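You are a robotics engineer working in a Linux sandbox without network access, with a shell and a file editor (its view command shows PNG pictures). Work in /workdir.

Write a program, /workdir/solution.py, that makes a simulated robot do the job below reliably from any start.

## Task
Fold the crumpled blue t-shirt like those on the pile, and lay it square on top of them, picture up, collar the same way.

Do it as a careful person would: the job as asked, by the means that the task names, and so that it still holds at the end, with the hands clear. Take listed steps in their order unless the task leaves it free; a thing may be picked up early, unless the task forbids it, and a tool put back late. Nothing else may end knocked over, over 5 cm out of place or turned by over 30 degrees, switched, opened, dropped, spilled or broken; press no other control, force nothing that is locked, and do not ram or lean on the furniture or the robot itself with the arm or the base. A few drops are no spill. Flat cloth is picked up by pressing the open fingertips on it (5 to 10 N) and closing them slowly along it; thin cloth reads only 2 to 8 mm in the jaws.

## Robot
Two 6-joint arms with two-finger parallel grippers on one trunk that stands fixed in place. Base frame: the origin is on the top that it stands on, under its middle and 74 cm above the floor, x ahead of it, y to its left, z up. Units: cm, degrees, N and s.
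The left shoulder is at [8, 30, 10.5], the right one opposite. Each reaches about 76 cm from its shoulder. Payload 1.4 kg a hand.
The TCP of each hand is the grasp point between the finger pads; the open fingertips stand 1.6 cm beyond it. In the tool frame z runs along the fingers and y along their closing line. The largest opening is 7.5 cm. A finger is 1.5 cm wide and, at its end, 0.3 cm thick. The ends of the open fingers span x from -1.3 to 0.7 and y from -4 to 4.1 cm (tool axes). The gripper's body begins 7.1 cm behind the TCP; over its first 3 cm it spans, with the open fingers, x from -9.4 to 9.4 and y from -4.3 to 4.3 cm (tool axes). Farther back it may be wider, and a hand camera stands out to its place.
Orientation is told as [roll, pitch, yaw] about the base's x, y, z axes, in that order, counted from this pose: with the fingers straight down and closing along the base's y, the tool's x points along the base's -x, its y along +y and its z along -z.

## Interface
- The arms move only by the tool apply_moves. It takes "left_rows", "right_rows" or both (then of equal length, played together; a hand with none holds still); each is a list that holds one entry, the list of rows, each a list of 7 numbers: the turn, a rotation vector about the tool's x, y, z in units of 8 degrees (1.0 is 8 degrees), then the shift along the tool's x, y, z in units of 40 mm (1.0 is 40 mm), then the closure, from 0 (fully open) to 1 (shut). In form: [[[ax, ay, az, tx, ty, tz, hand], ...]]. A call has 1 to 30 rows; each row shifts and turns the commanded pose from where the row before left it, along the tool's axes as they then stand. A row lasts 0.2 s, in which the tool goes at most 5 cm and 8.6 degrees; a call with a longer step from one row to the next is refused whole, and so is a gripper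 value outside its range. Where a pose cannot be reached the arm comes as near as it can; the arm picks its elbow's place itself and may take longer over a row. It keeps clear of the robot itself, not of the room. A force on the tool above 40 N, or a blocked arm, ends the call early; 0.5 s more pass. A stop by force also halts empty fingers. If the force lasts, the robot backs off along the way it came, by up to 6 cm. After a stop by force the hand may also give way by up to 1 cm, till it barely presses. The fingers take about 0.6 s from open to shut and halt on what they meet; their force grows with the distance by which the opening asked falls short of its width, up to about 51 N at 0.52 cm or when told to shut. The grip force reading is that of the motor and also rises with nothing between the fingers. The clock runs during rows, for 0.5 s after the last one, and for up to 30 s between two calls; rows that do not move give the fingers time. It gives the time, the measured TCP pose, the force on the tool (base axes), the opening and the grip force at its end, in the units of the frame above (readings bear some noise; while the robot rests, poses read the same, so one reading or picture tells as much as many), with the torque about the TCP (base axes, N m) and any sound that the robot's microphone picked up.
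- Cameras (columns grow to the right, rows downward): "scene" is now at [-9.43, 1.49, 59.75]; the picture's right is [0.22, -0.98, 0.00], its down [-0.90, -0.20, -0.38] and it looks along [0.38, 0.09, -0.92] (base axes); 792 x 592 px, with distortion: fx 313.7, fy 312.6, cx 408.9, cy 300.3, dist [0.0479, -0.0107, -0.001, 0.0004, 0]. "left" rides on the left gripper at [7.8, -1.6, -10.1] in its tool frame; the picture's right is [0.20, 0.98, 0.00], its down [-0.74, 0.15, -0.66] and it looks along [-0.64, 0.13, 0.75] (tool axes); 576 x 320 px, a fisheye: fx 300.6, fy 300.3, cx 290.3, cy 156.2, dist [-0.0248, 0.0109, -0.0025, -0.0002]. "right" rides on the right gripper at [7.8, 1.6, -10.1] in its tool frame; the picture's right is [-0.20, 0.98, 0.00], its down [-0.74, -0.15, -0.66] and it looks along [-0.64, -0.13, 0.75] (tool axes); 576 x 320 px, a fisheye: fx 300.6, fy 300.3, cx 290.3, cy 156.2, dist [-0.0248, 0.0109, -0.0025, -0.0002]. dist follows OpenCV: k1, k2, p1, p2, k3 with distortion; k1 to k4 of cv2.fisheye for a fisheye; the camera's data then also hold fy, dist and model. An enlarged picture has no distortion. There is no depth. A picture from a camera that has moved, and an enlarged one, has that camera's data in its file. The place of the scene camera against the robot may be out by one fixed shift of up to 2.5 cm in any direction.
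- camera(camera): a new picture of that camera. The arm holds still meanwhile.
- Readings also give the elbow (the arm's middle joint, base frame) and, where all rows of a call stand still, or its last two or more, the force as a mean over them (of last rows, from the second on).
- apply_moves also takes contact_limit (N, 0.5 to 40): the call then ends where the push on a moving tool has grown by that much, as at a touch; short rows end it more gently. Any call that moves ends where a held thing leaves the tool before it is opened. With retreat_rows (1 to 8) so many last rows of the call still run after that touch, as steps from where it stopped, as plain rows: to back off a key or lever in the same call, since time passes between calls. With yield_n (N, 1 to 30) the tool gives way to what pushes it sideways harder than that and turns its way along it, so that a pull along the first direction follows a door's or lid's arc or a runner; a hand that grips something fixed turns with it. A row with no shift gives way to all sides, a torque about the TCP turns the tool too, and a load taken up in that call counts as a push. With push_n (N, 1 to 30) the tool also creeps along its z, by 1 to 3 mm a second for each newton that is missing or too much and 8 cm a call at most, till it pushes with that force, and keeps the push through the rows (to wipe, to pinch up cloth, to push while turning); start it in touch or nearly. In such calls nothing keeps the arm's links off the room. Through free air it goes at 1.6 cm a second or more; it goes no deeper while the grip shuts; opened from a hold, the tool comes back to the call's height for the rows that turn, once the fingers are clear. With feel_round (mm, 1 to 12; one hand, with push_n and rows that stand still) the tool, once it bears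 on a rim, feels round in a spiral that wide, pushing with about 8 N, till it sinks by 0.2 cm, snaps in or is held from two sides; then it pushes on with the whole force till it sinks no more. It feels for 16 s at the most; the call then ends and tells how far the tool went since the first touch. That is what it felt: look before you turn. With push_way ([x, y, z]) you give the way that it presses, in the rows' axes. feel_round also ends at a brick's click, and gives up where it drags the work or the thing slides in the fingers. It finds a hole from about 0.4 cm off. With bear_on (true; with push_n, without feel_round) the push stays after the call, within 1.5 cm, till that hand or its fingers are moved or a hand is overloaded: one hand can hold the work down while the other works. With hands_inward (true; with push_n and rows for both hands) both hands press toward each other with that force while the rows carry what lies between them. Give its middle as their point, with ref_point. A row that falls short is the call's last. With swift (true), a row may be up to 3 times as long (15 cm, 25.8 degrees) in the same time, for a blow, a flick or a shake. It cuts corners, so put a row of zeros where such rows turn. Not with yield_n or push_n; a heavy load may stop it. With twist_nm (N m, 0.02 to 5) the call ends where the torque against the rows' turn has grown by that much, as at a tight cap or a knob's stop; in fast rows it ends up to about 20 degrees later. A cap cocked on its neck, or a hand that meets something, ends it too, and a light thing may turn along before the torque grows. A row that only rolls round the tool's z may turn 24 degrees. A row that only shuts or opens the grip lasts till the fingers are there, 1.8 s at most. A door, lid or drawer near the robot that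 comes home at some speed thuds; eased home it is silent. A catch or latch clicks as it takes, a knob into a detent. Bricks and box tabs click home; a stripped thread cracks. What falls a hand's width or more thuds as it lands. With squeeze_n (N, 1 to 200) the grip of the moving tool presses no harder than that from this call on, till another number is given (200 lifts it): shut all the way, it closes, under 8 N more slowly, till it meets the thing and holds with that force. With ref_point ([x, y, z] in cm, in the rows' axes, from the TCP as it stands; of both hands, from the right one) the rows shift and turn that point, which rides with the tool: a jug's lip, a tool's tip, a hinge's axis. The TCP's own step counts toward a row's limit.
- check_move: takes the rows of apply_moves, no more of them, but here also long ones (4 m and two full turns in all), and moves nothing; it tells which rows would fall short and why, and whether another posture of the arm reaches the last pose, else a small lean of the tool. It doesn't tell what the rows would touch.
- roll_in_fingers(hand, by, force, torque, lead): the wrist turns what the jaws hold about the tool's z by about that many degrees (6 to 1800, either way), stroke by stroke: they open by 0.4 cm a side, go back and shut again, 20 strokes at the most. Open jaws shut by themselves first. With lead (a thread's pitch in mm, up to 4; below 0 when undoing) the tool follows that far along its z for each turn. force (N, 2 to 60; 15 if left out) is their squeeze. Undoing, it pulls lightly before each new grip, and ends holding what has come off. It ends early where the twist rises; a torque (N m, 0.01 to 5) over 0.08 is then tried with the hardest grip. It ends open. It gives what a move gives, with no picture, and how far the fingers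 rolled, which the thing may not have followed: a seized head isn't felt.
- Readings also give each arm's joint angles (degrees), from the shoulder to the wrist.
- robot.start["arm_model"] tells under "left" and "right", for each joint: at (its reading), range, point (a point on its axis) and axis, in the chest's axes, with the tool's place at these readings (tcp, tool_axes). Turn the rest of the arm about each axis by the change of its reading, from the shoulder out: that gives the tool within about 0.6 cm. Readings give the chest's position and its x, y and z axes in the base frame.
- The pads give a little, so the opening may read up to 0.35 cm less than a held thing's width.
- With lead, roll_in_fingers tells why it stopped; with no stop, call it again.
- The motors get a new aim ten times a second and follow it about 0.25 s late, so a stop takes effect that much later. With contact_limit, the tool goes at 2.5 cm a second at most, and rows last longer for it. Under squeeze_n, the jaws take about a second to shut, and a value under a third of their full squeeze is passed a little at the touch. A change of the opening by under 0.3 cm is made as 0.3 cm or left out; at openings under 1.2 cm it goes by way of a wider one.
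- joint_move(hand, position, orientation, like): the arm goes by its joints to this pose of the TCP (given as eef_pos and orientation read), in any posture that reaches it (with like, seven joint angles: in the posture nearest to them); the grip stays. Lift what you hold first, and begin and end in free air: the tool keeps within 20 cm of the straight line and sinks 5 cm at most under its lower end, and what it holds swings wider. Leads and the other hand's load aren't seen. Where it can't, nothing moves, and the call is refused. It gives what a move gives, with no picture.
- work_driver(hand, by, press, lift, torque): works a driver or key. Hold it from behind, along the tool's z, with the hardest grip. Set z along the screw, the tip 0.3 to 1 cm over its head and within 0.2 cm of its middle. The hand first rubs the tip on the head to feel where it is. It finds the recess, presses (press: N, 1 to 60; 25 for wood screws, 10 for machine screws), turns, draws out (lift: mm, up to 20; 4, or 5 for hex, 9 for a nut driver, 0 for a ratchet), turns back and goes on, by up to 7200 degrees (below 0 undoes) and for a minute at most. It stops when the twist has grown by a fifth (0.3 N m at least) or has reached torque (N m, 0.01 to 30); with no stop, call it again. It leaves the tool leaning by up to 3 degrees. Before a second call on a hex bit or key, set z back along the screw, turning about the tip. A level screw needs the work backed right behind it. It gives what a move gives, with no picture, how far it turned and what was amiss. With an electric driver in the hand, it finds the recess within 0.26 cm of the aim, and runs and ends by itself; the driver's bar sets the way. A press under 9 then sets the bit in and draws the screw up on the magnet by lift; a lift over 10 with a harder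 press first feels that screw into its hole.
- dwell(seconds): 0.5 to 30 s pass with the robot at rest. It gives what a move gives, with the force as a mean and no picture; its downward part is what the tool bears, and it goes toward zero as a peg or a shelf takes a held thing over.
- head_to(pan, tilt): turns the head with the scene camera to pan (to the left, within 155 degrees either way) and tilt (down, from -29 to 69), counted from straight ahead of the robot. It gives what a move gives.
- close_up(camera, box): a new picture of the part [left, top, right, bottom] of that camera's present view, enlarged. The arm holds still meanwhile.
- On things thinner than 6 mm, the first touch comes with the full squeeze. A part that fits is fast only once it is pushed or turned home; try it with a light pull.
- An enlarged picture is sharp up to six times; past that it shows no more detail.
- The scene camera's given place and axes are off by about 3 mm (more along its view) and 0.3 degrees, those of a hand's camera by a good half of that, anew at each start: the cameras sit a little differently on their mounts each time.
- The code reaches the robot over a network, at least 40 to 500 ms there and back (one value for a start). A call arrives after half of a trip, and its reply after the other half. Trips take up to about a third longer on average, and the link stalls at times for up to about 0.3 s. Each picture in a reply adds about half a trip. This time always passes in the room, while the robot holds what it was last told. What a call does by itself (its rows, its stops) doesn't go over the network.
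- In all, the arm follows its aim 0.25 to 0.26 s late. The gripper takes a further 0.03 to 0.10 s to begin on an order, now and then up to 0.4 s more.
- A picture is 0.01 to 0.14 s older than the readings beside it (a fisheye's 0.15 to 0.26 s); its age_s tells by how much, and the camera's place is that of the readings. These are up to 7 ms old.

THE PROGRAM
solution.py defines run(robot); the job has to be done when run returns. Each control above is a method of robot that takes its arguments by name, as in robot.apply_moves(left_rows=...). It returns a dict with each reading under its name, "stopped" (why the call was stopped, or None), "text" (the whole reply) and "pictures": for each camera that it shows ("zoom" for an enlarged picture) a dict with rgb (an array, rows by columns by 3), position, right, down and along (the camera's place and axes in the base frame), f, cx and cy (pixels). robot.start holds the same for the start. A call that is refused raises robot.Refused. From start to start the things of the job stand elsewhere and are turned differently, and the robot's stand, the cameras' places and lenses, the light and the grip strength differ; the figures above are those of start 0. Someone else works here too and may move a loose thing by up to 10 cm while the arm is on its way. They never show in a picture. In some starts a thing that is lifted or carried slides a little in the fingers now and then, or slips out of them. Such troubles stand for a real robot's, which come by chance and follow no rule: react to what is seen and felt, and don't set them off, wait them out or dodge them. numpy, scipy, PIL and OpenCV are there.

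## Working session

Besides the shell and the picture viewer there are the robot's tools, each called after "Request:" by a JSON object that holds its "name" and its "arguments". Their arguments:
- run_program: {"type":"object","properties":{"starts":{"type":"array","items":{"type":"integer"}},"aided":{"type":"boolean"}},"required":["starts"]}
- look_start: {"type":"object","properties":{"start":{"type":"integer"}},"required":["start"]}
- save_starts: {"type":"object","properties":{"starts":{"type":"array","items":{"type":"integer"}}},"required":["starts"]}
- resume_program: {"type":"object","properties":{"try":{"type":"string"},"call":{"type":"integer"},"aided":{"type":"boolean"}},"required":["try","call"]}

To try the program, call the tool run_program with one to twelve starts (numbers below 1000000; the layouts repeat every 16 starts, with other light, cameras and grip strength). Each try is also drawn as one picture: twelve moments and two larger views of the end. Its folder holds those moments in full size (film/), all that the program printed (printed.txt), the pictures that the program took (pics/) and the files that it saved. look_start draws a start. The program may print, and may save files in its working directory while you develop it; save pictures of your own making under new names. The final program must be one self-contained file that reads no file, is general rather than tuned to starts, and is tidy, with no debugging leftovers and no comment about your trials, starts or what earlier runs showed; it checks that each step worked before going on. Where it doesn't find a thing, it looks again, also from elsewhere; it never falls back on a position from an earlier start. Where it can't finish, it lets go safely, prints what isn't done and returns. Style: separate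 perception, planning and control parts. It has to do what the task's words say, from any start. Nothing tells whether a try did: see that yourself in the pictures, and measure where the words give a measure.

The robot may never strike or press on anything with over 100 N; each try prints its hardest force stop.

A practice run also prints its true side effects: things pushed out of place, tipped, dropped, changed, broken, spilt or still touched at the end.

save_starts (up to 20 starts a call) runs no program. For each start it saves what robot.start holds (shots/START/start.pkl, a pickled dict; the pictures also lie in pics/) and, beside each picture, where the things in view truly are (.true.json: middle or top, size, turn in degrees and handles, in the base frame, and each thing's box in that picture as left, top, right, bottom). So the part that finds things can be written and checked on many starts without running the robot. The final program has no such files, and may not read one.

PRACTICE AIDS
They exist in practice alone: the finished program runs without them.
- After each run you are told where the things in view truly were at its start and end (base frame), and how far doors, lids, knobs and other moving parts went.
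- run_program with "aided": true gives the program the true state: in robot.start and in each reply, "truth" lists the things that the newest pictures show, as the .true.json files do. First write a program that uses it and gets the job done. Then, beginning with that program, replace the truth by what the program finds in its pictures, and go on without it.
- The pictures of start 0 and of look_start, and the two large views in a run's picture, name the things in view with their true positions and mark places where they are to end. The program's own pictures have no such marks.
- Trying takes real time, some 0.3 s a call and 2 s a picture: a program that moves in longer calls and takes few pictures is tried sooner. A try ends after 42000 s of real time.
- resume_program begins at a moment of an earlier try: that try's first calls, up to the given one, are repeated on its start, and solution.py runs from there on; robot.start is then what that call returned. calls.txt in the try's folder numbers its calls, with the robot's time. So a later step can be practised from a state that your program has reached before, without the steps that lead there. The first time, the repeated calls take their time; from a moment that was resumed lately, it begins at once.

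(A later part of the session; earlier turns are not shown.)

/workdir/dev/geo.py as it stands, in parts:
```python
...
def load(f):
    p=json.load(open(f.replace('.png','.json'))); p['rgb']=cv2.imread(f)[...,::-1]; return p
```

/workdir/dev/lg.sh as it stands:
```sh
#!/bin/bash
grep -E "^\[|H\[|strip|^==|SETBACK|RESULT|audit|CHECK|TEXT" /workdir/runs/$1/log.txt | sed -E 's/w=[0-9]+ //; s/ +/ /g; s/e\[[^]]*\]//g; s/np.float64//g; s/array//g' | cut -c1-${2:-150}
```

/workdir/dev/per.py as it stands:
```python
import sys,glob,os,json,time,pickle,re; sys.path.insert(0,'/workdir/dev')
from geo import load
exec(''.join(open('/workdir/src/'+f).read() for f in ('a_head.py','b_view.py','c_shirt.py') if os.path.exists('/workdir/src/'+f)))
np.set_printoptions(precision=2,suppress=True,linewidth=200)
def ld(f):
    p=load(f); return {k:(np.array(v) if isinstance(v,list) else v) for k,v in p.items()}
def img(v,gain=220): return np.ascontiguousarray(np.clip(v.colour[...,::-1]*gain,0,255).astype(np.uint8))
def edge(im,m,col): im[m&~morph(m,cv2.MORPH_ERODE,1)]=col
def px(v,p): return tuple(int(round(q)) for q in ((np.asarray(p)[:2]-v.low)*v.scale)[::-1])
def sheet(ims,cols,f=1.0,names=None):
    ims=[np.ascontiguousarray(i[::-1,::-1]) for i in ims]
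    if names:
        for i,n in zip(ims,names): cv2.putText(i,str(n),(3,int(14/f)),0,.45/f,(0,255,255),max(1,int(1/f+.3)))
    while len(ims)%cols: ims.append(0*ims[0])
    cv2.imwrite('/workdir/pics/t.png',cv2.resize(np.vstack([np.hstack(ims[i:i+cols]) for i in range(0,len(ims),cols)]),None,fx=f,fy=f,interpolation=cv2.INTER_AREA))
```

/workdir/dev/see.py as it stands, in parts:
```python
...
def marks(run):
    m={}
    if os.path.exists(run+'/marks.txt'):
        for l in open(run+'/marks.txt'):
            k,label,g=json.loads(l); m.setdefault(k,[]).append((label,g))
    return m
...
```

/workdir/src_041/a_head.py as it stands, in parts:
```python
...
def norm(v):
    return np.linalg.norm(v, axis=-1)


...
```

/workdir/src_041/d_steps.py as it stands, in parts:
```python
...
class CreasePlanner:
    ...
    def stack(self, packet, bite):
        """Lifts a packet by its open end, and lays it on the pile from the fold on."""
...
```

```bash
cd /workdir; for r in 042_start58 043_start48; do grep -E "^\[|H\[|packet|fault" runs/$r/log.txt | sed -E 's/w=[0-9]+ //; s/ +/ /g; s/np.float64//g; s/array//g' | cut -c1-200 | tail -24; done; python3 dev/tr.py '04[23]_start*'; python3 dev/st.py '042*' '043*'
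```

```text
 H[[19.5,3.2,0.4],[33.9,3.7,0.5]] S[[24.9,-0.7,1.3],[27.9,0.7,0.6]] N[28.2,6.4,0.2] open 0.3 top 4.1
[run>survey] t=190.5 | l [24.9 34.8 20.5] e[-0. 0. 0.] a[14 20 0] F0.3 w4.02 | r [ 25.5 -30. 20.5] e[ 0. -0. 0.] a[ 0 20 0] F-0.7 w4.04 
 H[[19.5,3.2,0.4],[33.9,3.7,0.5]] S[[24.9,-0.7,1.3],[27.9,0.7,0.6]] N[28.2,6.4,0.2] open 0.3 top 4.1
 packet [-10.7 -6.4] [ 9.4 17.3] 1.5161104877041982 91.87454501636644
== 1 packet {'left': (([32. , -0.7]), ([-88.1, 15. , -22. ])), 'right': (([21.6, -1. ]), ([ 91.9, 10. , -28. ]))} t 190.5
[clamp>move] t=198.2 | l [36.2 -0.4 3.9] e[0.3 0.2 0.8] a[-88 17 -20] F1.0 w6.4 | r [17.3 -0.9 4. ] e[-0.1 0.2 0.5] a[ 91 9 -24] F0.4 w6.54 
 H[[19.5,3.2,0.4],[33.9,3.7,0.5]] S[[24.9,-0.7,1.3],[27.9,0.7,0.6]] N[28.2,6.4,0.2] open 0.3 top 4.1
[clamp>slide] t=199.7 | l [36.2 -0.5 1.3] e[0.4 0.1 1.3] a[-88 17 -20] F6.6 w6.38 | r [17.4 -1. 2.2] e[-0. 0.2 1.9] a[ 91 9 -24] F14.8 w6.52 
 H[[19.5,3.2,0.4],[33.9,3.7,0.5]] S[[24.9,-0.7,1.3],[27.9,0.7,0.5]] N[28.2,6.4,0.2] open 0.3 top 4.1
[clamp>slide] t=203.4 | l [32.3 -1.1 1. ] e[ 0.2 -0.4 1.5] a[-88 17 -20] F7.9 w0.78 | r [21.9 -0.7 1.7] e[0.3 0.3 1. ] a[ 91 9 -24] F5.9 w0.9 
 H[[21.8,3.6,2.6],[33.6,2.7,1.1]] S[[24.8,-0.8,0.9],[27.8,0.5,0.5]] N[28.4,6.3,0.2] open 0.24 top 4.9
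[clamp>slide] t=204.5 | l [32.3 -1.1 1. ] e[ 0.2 -0.4 1.4] a[-88 17 -20] F7.2 w0.78 | r [21.9 -0.7 1.7] e[0.3 0.3 0.9] a[ 91 9 -24] F5.2 w0.9 
 H[[21.8,3.6,2.6],[33.6,2.7,1.1]] S[[24.8,-0.8,0.9],[27.8,0.5,0.5]] N[28.4,6.3,0.2] open 0.24 top 4.9
[stack>move] t=208.3 | l [32.8 -8.4 20.3] e[-0.2 0.2 -0.1] a[-87 29 3] F-1.0 w0.74 | r [21.5 -9. 19.9] e[-0.1 0. -0.6] a[ 92 10 -45] F-1.8 w0.88 
 H[[20.8,-4.1,20.2],[33.8,-4.9,20.1]] S[[25.1,-8.2,18.2],[27.8,-7.4,17.4]] N[28.4,-1.8,16.9] open 0.2 top 24.1
[stack>move] t=213.5 | l [62.8 29.8 20.8] e[-0.6 -1. -0.4] a[-43 34 27] F0.3 w0.74 | r [55.3 22.1 21.4] e[-0.3 -0.2 0.2] a[138 10 -66] F-0.9 w0.86 
 H[[50.2,24.2,20.2],[60.2,33.5,21.0]] S[[56.8,25.3,19.0],[58.1,27.5,18.6]] N[54.7,30.9,17.2] open 0.19 top 24.7
[stack>move] t=217.4 | l [55.1 38.1 6.3] e[ 0. -0.4 0.6] a[-34 33 -20] F0.6 w0.74 | r [47.9 30.2 8. ] e[0.7 0.2 2.3] a[125 34 -50] F0.9 w0.86 
 H[[43.3,31.1,8.4],[51.7,41.3,5.1]] S[[49.1,32.9,5.5],[50.0,35.0,4.7]] N[46.3,37.7,4.3] open 0.25 top 9.8
[unclamp>move] t=220.6 | l [57.6 41.9 7. ] e[-0.1 -0.6 -0.3] a[-30 40 -15] F0.7 w3.66 | r [44.3 27.6 7.2] e[ 0.4 -0.1 -1.1] a[125 34 -50] F0.2 w4.34 
 H[[41.5,30.2,5.3],[51.3,41.5,4.9]] S[[47.8,31.7,5.6],[48.5,33.9,4.7]] N[45.9,39.2,4.3] open 0.29 top 8.4
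[park>move] t=225.8 | l [25. 34.7 20.1] e[ 0.1 -0. -0.4] a[14 20 0] F-1.1 w3.96 | r [ 25.6 -30. 20.3] e[ 0.1 -0.1 -0.2] a[ 0 20 0] F1.0 w4.04 
 H[[41.5,30.3,5.3],[51.3,41.5,4.9]] S[[47.8,31.8,5.6],[48.5,33.9,4.7]] N[45.9,39.2,4.3] open 0.29 top 8.4
 fault None
 H[[17.3,0.4,0.2],[29.3,2.4,1.0]] S[[24.5,-3.6,0.9],[26.2,-2.0,0.6]] N[23.5,4.1,0.2] open 0.29 top 4.4
[run>survey] t=212.5 | l [24.9 34.7 20.4] e[-0. 0. -0.1] a[14 20 0] F-0.8 w3.96 | r [ 25.6 -30. 20.5] e[ 0.1 -0. 0. ] a[ 0 20 0] F-0.2 w4.03 
 H[[17.3,0.4,0.2],[29.3,2.4,1.0]] S[[24.5,-3.6,0.9],[26.2,-2.0,0.6]] N[23.5,4.1,0.2] open 0.29 top 4.4
 packet [-9.1 -5.7] [10.5 17.2] 1.6157985616352537 94.55564110755265
== 1 packet {'left': (([29.5, -1.4]), ([-85.4, 15. , -22. ])), 'right': (([19. , -2.2]), ([ 94.6, 10. , -28. ]))} t 212.5
[clamp>move] t=222.0 | l [33.4 -1.1 3.9] e[ 0.3 -0. 0.7] a[-85 16 -22] F0.9 w6.47 | r [14.7 -2.5 3.7] e[0. 0.1 0.1] a[ 98 17 -21] F-0.5 w6.53 
 H[[17.3,0.4,0.2],[29.3,2.4,1.0]] S[[24.5,-3.6,0.9],[26.2,-2.0,0.6]] N[23.5,4.1,0.2] open 0.29 top 4.4
[clamp>slide] t=223.6 | l [33.5 -1.2 1.6] e[ 0.3 -0.1 1.4] a[-85 16 -22] F6.8 w6.44 | r [14.8 -2.2 1.7] e[0.1 0.2 1.5] a[ 98 17 -21] F12.9 w6.5 
 H[[17.2,0.5,0.2],[29.3,2.4,1.0]] S[[24.5,-3.6,0.9],[26.2,-2.0,0.6]] N[23.5,4.1,0.2] open 0.29 top 4.4
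[clamp>slide] t=227.7 | l [30.3 -1.7 0.9] e[ 0.8 -0.3 1.3] a[-85 16 -22] F6.5 w0.69 | r [19.2 -1.5 1.2] e[0.2 0.8 1. ] a[ 98 17 -21] F6.7 w0.73 
 H[[18.7,1.3,0.1],[28.7,2.6,0.7]] S[[24.6,-3.7,1.0],[26.4,-2.1,0.6]] N[23.9,4.8,0.2] open 0.25 top 4.4
[clamp>slide] t=233.7 | l [30.3 -1.7 0.9] e[ 0.8 -0.3 1.2] a[-85 16 -22] F5.7 w0.69 | r [19.2 -1.5 1.2] e[0.2 0.8 0.9] a[ 98 17 -21] F5.0 w0.73 
 H[[18.7,1.3,0.2],[28.7,2.6,0.7]] S[[24.6,-3.7,1.0],[26.4,-2.1,0.6]] N[23.9,4.8,0.2] open 0.25 top 4.4
[stack>move] t=238.2 | l [30.8 -9.1 20.6] e[-0. 0.2 -0.7] a[-84 28 3] F-1.5 w0.66 | r [ 19.3 -10. 20.6] e[-0.1 0.2 -0.7] a[ 95 10 -45] F-1.9 w0.69 
 H[[18.2,-7.1,17.8],[29.7,-5.2,17.6]] S[[25.3,-11.2,16.5],[26.6,-8.9,16.7]] N[24.4,-3.5,17.0] open 0.19 top 23.0
[stack>move] t=242.9 | l [52.6 19.7 22.2] e[-0.2 -0.3 0.2] a[-48 25 15] F-1.3 w0.63 | r [44.4 11.8 21.8] e[-0.3 -0.1 -0.2] a[135 10 -55] F-1.2 w0.69 
 H[[41.6,13.9,19.6],[49.9,22.3,19.7]] S[[49.5,15.1,17.5],[49.2,17.6,18.4]] N[44.3,20.6,19.3] open 0.18 top 25.1
[stack>move] t=247.3 | l [44.5 28.6 6.3] e[ 0.4 -0.1 0.6] a[-45 15 -20] F1.1 w0.59 | r [36.2 20. 6.2] e[ 0.2 -0.5 0.5] a[135 10 -45] F0.5 w0.69 
 H[[34.2,21.8,4.3],[40.8,29.6,4.8]] S[[43.2,21.5,5.2],[42.5,24.0,4.7]] N[36.2,28.1,4.3] open 0.26 top 9.0
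[unclamp>move] t=250.8 | l [47.5 32.1 7.4] e[-0.2 -0.2 0.2] a[-43 19 -17] F-1.6 w3.0 | r [33.2 17.8 7.4] e[ 0.2 0.2 -0.6] a[135 10 -45] F-0.8 w3.37 
 H[[34.3,22.0,4.3],[41.0,29.7,4.8]] S[[43.2,21.5,5.2],[42.5,24.0,4.7]] N[36.2,28.2,4.3] open 0.29 top 8.3
[park>move] t=256.4 | l [25.4 34.6 20.6] e[ 0.4 -0.1 0.1] a[14 20 0] F0.1 w3.99 | r [ 25.6 -30. 20.4] e[ 0.1 0. -0.1] a[ 0 20 0] F0.8 w3.99 
 H[[34.3,22.0,4.3],[41.0,29.7,4.8]] S[[43.2,21.5,5.2],[42.5,24.0,4.7]] N[36.2,28.2,4.3] open 0.29 top 8.3
 fault None
start58 pile [53.3 32. ] 137.3
   clamp>move     span 18.9 hd   1.5 z  3.9, 4.0 w 6.4 ,6.54 H [-7.1  4.   0.4] [7.3 4.2 0.5] S [-0.3  0.7  0.9] N [1.6 7.  0.2] 
   clamp>slide    span 18.8 hd   1.5 z  1.3, 2.2 w 6.38,6.52 H [-7.2  4.1  0.4] [7.2 4.3 0.5] S [-0.4  0.8  0.9] N [1.6 7.1 0.2] 
   clamp>slide    span 10.4 hd  -2.2 z  1.0, 1.7 w 0.78,0.9  H [-5.5  4.3  2.6] [6.4 3.8 1.1] S [-0.8  0.7  0.7] N [1.  7.2 0.2] 
   clamp>slide    span 10.4 hd  -2.2 z  1.0, 1.7 w 0.78,0.9  H [-5.5  4.3  2.6] [6.4 3.8 1.1] S [-0.8  0.7  0.7] N [1.  7.2 0.2] 
   stack>move     span 11.3 hd   3.0 z 20.3,19.9 w 0.74,0.88 H [-6.1  4.9 20.2] [ 6.8  3.4 20.1] S [-0.7  0.9 17.8] N [ 1.6  6.8 16.9] 
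   stack>move     span 10.7 hd  45.8 z 20.8,21.4 w 0.74,0.86 H [-7.4  5.1 20.2] [ 6.2  4.4 21. ] S [-0.8  1.5 18.8] N [ 0.5  6.6 17.2] mid [-0.6 -8.3]
   stack>move     span 10.7 hd  47.7 z  6.3, 8.0 w 0.74,0.86 H [-7.8  4.   8.4] [5.4 4.7 5.1] S [-1.5  1.3  5.1] N [-0.9  6.2  4.3] mid [0.3 2.8]
   unclamp>move   span 19.5 hd  47.1 z  7.0, 7.2 w 3.66,4.34 H [-9.8  3.8  5.3] [5.2 4.3 4.9] S [-3.3  0.7  5.2] N [-0.2  6.7  4.3] mid [0.4 3.6]
   park>move      span 64.7 hd  47.3 z 20.1,20.3 w 3.96,4.04 H [-9.3  7.5  5.3] [5.6 7.9 4.9] S [-2.9  4.4  5.2] N [ 0.2 10.3  4.3] 
start48 pile [43.  21.5] 135.0
   clamp>move     span 18.8 hd   4.3 z  3.9, 3.7 w 6.47,6.53 H [-6.6  2.7  0.2] [5.5 3.8 1. ] S [ 1.2 -1.1  0.8] N [-0.1  5.9  0.2] 
   clamp>slide    span 18.7 hd   3.1 z  1.6, 1.7 w 6.44,6.5  H [-6.8  2.6  0.2] [5.4 3.8 1. ] S [ 1.1 -1.2  0.8] N [-0.3  5.8  0.2] 
   clamp>slide    span 11.1 hd  -1.0 z  0.9, 1.2 w 0.69,0.73 H [-6.1  2.8  0.1] [3.9 4.3 0.7] S [ 0.8 -1.3  0.8] N [-1.   6.4  0.2] 
   clamp>slide    span 11.1 hd  -1.0 z  0.9, 1.2 w 0.69,0.73 H [-6.1  2.8  0.2] [3.9 4.3 0.7] S [ 0.8 -1.3  0.8] N [-1.   6.4  0.2] 
   stack>move     span 11.5 hd   4.5 z 20.6,20.6 w 0.66,0.69 H [-6.6  3.  17.8] [ 5.   4.  17.6] S [ 0.9 -0.6 16.6] N [-0.2  6.1 17. ] 
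   stack>move     span 11.4 hd  43.9 z 22.2,21.8 w 0.63,0.69 H [-6.3  3.5 19.6] [ 5.6  3.7 19.7] S [ 1.  -0.2 17.9] N [ 0.3  6.4 19.3] mid [-0.2 -7.9]
   stack>move     span 12.0 hd  46.0 z  6.3, 6.2 w 0.59,0.69 H [-6.1  2.7  4.3] [4.1 3.4 4.8] S [ 0.6 -2.9  5. ] N [-0.1  5.6  4.3] mid [0.1 3.9]
   unclamp>move   span 20.2 hd  45.0 z  7.4, 7.4 w 3.0 ,3.37 H [-6.4  2.2  4.3] [3.8 2.9 4.8] S [ 0.2 -3.3  5. ] N [-0.6  5.2  4.3] mid [0.6 4.4]
   park>move      span 64.6 hd  45.0 z 20.6,20.4 w 3.99,3.99 H [-5.8  6.6  4.3] [4.4 7.3 4.8] S [0.8 1.  5. ] N [-0.1  9.6  4.3] 
/042_start58 2 True over 0.2 turn -6.0 off [-1.02  1.32] size [12.57  7.88] | true c [-1.93 -0.92] corners [[8.0, 9.4], [-12.3, 8.8], [-10.7, -10.1], [7.4, -9.4]] top 8.4
/043_start48 2 True over 0.3 turn -1.9 off [-1.91 -0.77] size [10.69  8.23] | true c [-0.85 -1.92] corners [[-10.2, 8.0], [-10.6, -10.0], [6.9, -11.9], [9.6, 7.8]] top 8.3
```

View /workdir/pics/t.png

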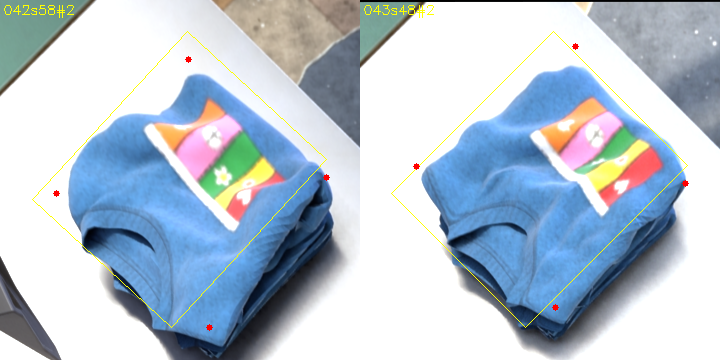

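View /workdir/runs/042_start58/film.png

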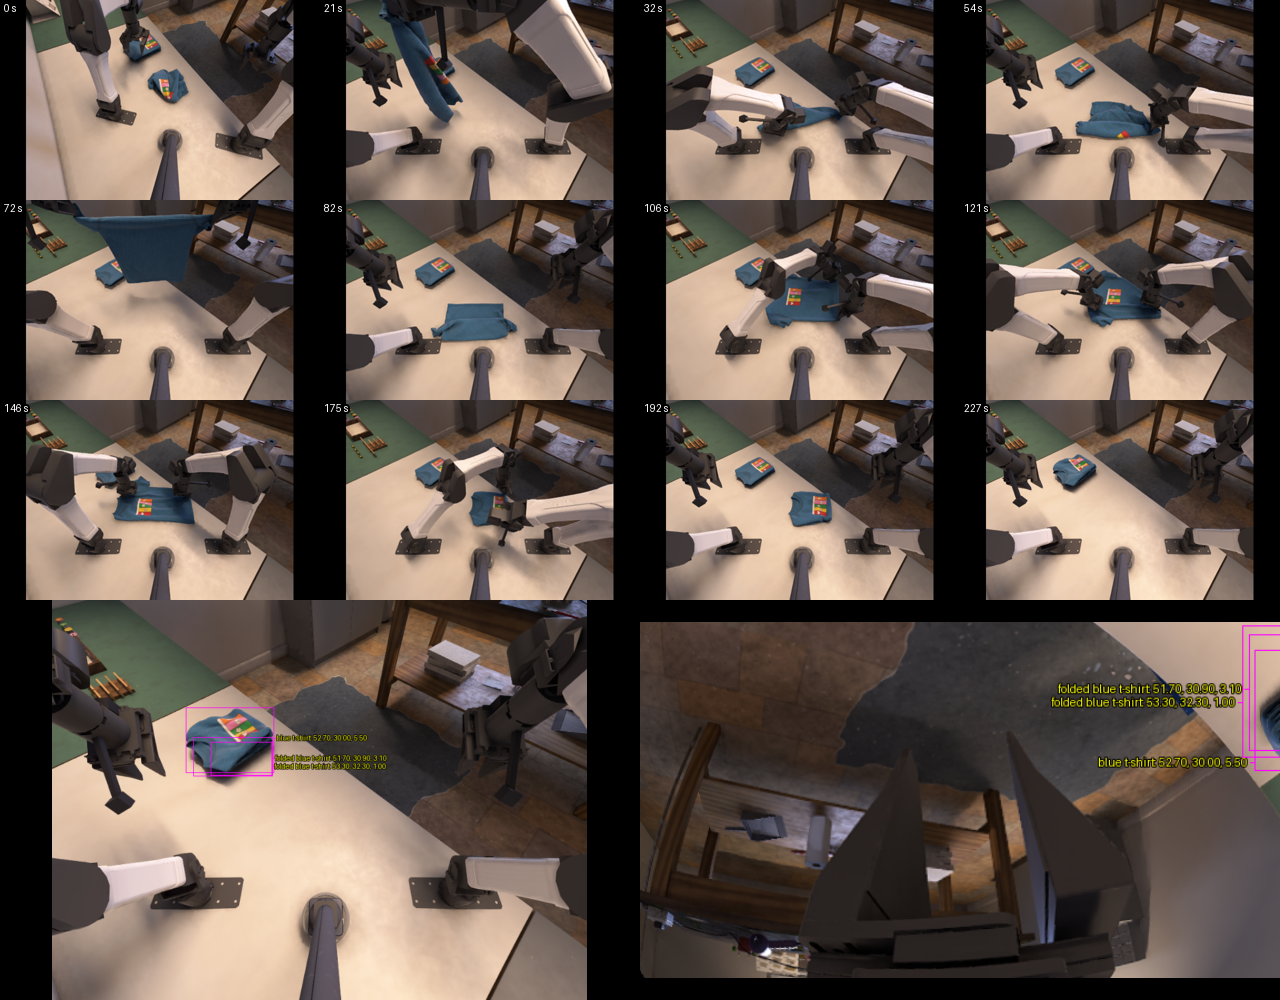

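```bash
cd /workdir; cat > dev/shape.py <<'E'
import glob,pickle,json,re,sys,numpy as np
np.set_printoptions(precision=1,suppress=True,linewidth=200)
for want in sys.argv[2].split(','):
  rows=[]
  for r in sorted(sum([glob.glob('/workdir/runs/'+p) for p in sys.argv[1].split(',')],[])):
    seen=False
    for l in open(r+'/marks.txt'):
        k,label,g=json.loads(l)
        if label=='strip': seen=False
        if label!=want or (seen and label=='packet'): continue
        seen=label=='packet'
        t=pickle.load(open(f'{r}/look{k:02d}.pkl','rb'))['truth']
        C=np.array(t['corners'])[:,:2]; N=np.array(t['neck'][:2]); H=np.array(t['own_corners'])[:2,:2]
        o=np.argsort(np.linalg.norm(C-N,axis=1)); top,bot=C[o[:2]],C[o[2:]]
        v=top.mean(0)-bot.mean(0); L=np.linalg.norm(v); v/=L; u=np.array([v[1],-v[0]]); A=np.stack([u,v],1); c=C.mean(0)
        top,bot=[(lambda p:p[np.argsort(p[:,0])])((p-c)@A) for p in (top,bot)]; n=(N-c)@A; h=(H-c)@A
        row=[np.ptp(top[:,0]),np.ptp(bot[:,0]),n[0],n[1]-bot[:,1].mean(),top[1,1]-top[0,1],bot[1,1]-bot[0,1],*(h[:,1]-bot[:,1].mean()),*h[:,0],np.degrees(np.arctan2(v[1],v[0]))]
        rows.append(row); print(want,r[-11:],np.array(row))
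  print('cols: topW botW neckX len topSkew botSkew hemY(2) hemX(2) up'); print('mean',np.mean(rows,0)); print('std ',np.std(rows,0))
E
python3 dev/shape.py '040*,041*' strip,packet; python3 dev/shape.py '040*,042*,043*' review
```

```text
strip 040_start32 [15.4 17.8  0.2 42.4 -0.3  0.6  0.4  0.6 -2.8  3.  90.1]
strip 040_start33 [15.3 18.7  0.3 42.3 -0.1  0.6 -0.3  0.4 -2.8  5.2 88.6]
strip 040_start34 [16.5 18.8  0.4 42.1 -0.1  0.6 -0.2  0.4 -3.4  3.9 92. ]
strip 040_start35 [17.8 17.6  0.1 42.5  0.8  1.1 -0.4  0.7 -2.1  3.6 83.9]
strip 040_start37 [18.1 18.1  0.5 42.5  0.1  0.5  0.1  0.2 -3.4  3.5 87.6]
strip 040_start39 [13.7 18.  -1.5 42.5 -1.7  2.  -0.5  0.6 -1.8  4.2 86.2]
strip 040_start40 [16.4 18.4 -0.5 42.5 -0.1  0.7 -0.2  0.2 -2.7  4.  86.8]
strip 040_start41 [15.3 18.9  0.  42.6  0.3  0.5  0.1  0.  -3.   5.  87. ]
strip 040_start42 [17.2 18.6  1.1 42.1  1.3  0.5 -0.3  0.1 -3.8  3.5 88.8]
strip 040_start44 [15.7 18.1 -0.9 41.9 -0.4  1.9  2.5  0.8 -6.8  5.1 86.9]
strip 041_start48 [16.6 17.6  1.2 42.4  1.2  0.8  0.   0.9 -2.8  2.7 89. ]
strip 041_start49 [16.4 17.6  0.3 42.6 -0.   0.4 -0.1  0.1 -1.1  5.3 88.3]
strip 041_start50 [16.5 17.9 -0.8 42.7 -0.8  0.7  0.6  0.2 -1.6  4.5 91.5]
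strip 041_start51 [18.4 17.9  0.  42.7  1.6  0.5  0.4  0.6 -2.6  2.7 86.7]
strip 041_start52 [16.4 18.3 -0.3 42.3 -0.1  0.7 -0.2  0.4 -2.5  4.8 87.7]
strip 041_start54 [13.4 17.4  1.8 42.5  1.7 -0.3  2.1 -0.  -1.9  4.1 89.5]
strip 041_start56 [16.5 17.9  0.6 42.7  0.7  0.5  0.1 -0.1 -3.6  3.7 87.7]
strip 041_start57 [16.5 19.2  0.9 42.4  1.2 -0.1 -0.2 -0.3 -4.   5.1 87.9]
strip 041_start58 [16.2 19.   0.5 42.5  0.8  0.8 -0.3  0.2 -4.4  3.5 87. ]
strip 041_start61 [14.  18.1  1.8 41.7  2.4 -2.   0.4  1.  -3.7  3.9 88.4]
cols: topW botW neckX len topSkew botSkew hemY(2) hemX(2) up
mean [16.1 18.2  0.3 42.4  0.4  0.6  0.2  0.4 -3.   4.1 88.1]
std  [1.3 0.5 0.8 0.3 0.9 0.8 0.8 0.3 1.2 0.8 1.8]
packet 040_start32 [18.  16.4 -0.4 19.8 -1.  -0.8 15.6 16.5 -4.1  4.6 92.4]
packet 040_start33 [20.8 16.5 -2.  20.1 -1.1  0.1 19.1 17.5 -5.2  8.2 87.1]
packet 040_start34 [19.4 17.9  0.1 19.8 -1.   0.5 16.9 17.7 -3.7  7.2 93.1]
packet 040_start35 [22.2 17.1 -0.8 19.7 -0.3 -0.6 18.3 17.1 -3.4  7.2 86.7]
packet 040_start37 [20.6 17.4 -0.7 20.7 -0.1  1.2 18.1 20.1 -6.8  6.  84.9]
packet 040_start39 [18.7 16.8 -3.6 18.7 -0.5  1.9 18.6 18.5 -3.9  5.3 84.9]
packet 040_start40 [21.5 17.  -0.3 21.4 -2.1 -0.4 19.4 18.6 -3.2  8.5 89.8]
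packet 040_start41 [19.3 17.1  1.9 20.2  0.4 -0.6 18.8 16.6 -6.6  5.6 95.6]
packet 040_start42 [19.7 17.   0.1 20.  -0.5  1.3 18.1 18.5 -6.6  5.6 86.7]
packet 040_start44 [19.6 16.9  0.2 20.1 -0.2 -1.8 17.4 16.8 -5.   7.2 84.4]
packet 041_start48 [21.4 16.7 -0.2 19.9  1.7 -0.5 16.3 18.2 -6.4  5.6 90.5]
packet 041_start49 [19.5 15.1  1.5 19.7  1.1 -2.9 18.1 16.7 -2.2  8.  98.7]
packet 041_start50 [19.5 16.  -1.  21.  -1.   0.6 18.2 18.5 -2.2  5.8 93.2]
packet 041_start51 [19.3 17.1 -1.  19.5  1.   1.2 18.8 18.6 -4.   5.  86.5]
packet 041_start52 [20.7 17.6 -0.4 19.6 -0.4 -1.  18.5 17.6 -3.6  7.  90.5]
packet 041_start54 [20.4 16.4  0.1 19.9  0.3 -0.8 17.6 18.8 -4.4  5.6 87. ]
packet 041_start56 [19.8 16.4  1.8 21.2  0.1 -0.5 19.1 19.3 -5.4  7.  90.9]
packet 041_start57 [22.3 17.2  1.9 20.   0.4 -0.3 18.2 17.7 -6.9  6.7 94.5]
packet 041_start58 [20.  16.8  2.4 20.7  0.7 -1.6 17.7 17.9 -6.3  8.1 91.2]
cols: topW botW neckX len topSkew botSkew hemY(2) hemX(2) up
mean [20.1 16.8 -0.  20.1 -0.1 -0.3 18.1 18.  -4.7  6.5 89.9]
std  [1.1 0.6 1.4 0.6 0.9 1.2 0.9 0.9 1.5 1.1 3.9]
review 040_start32 [ 16.2  22.7  -0.9  18.6   1.    6.1  12.1  -0.2  -3.3 -11.7 127.6]
review 040_start33 [ 16.2  17.2  -0.2  21.   -0.   -1.1  20.1  17.7  -3.4   9.1 137.4]
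review 040_start34 [ 17.1  16.6  -4.4  21.   -2.6   0.1  16.8  -0.8  -4.9  -6.9 131.7]
review 040_start35 [ 16.1  17.2  -2.4  19.4  -0.5   1.3  16.9  18.3  -6.    5.3 134.4]
review 040_start37 [ 18.9  17.4  -4.7  19.2  -1.    3.2  17.1  19.6  -7.4   5.3 132.7]
review 040_start39 [ 17.9  17.4  -3.2  19.8  -0.1   1.1  20.9  19.3  -3.7   4.9 129.2]
review 040_start40 [ 17.3  17.6  -0.8  21.1  -0.7   0.3  19.1  18.5  -3.6   7.5 138.5]
review 040_start41 [ 18.3  18.    0.4  20.1  -0.5  -0.6  19.2  16.5  -6.4   6.  132.9]
review 040_start44 [ 18.7  17.7  -0.4  20.6   0.2  -0.5  16.6  17.4  -5.8   6.7 143.5]
review 042_start58 [ 20.3  18.2   2.4  20.    0.    0.2  17.5  17.5  -7.2   7.7 138.8]
review 043_start48 [ 19.7  17.6   0.1  20.6   1.5  -0.4  17.1  18.7  -5.4   4.7 130.2]
cols: topW botW neckX len topSkew botSkew hemY(2) hemX(2) up
mean [ 17.9  17.9  -1.3  20.1  -0.2   0.9  17.6  14.8  -5.2   3.5 134.2]
std  [1.4 1.6 2.1 0.8 1.  2.  2.2 7.2 1.4 6.2 4.6]
```

```bash
cd /workdir; python3 dev/see.py 5 5 041_start53:6,7,8 041_start59:6,7,12,13,14,15 041_start61:4,5,6,7,8,12,13 041_start52:9,10,11,12; grep -hE "strip|packet" runs/041_start61/log.txt | cut -c1-200
```

```text
   strip [ -9.8   7.5 -26.9  16.5   1.3]
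== 7 strip {'right': (array([19. ,  1.2]), array([-1.5, 42. ,  0. ])), 'left': (array([32. ,  0.9]), array([ -1.5, -10. ,   0. ]))} t 135.4
   packet [-11.4  -5.6] [ 9.4 17. ] 1.3997603397932945 89.26475522244564
```

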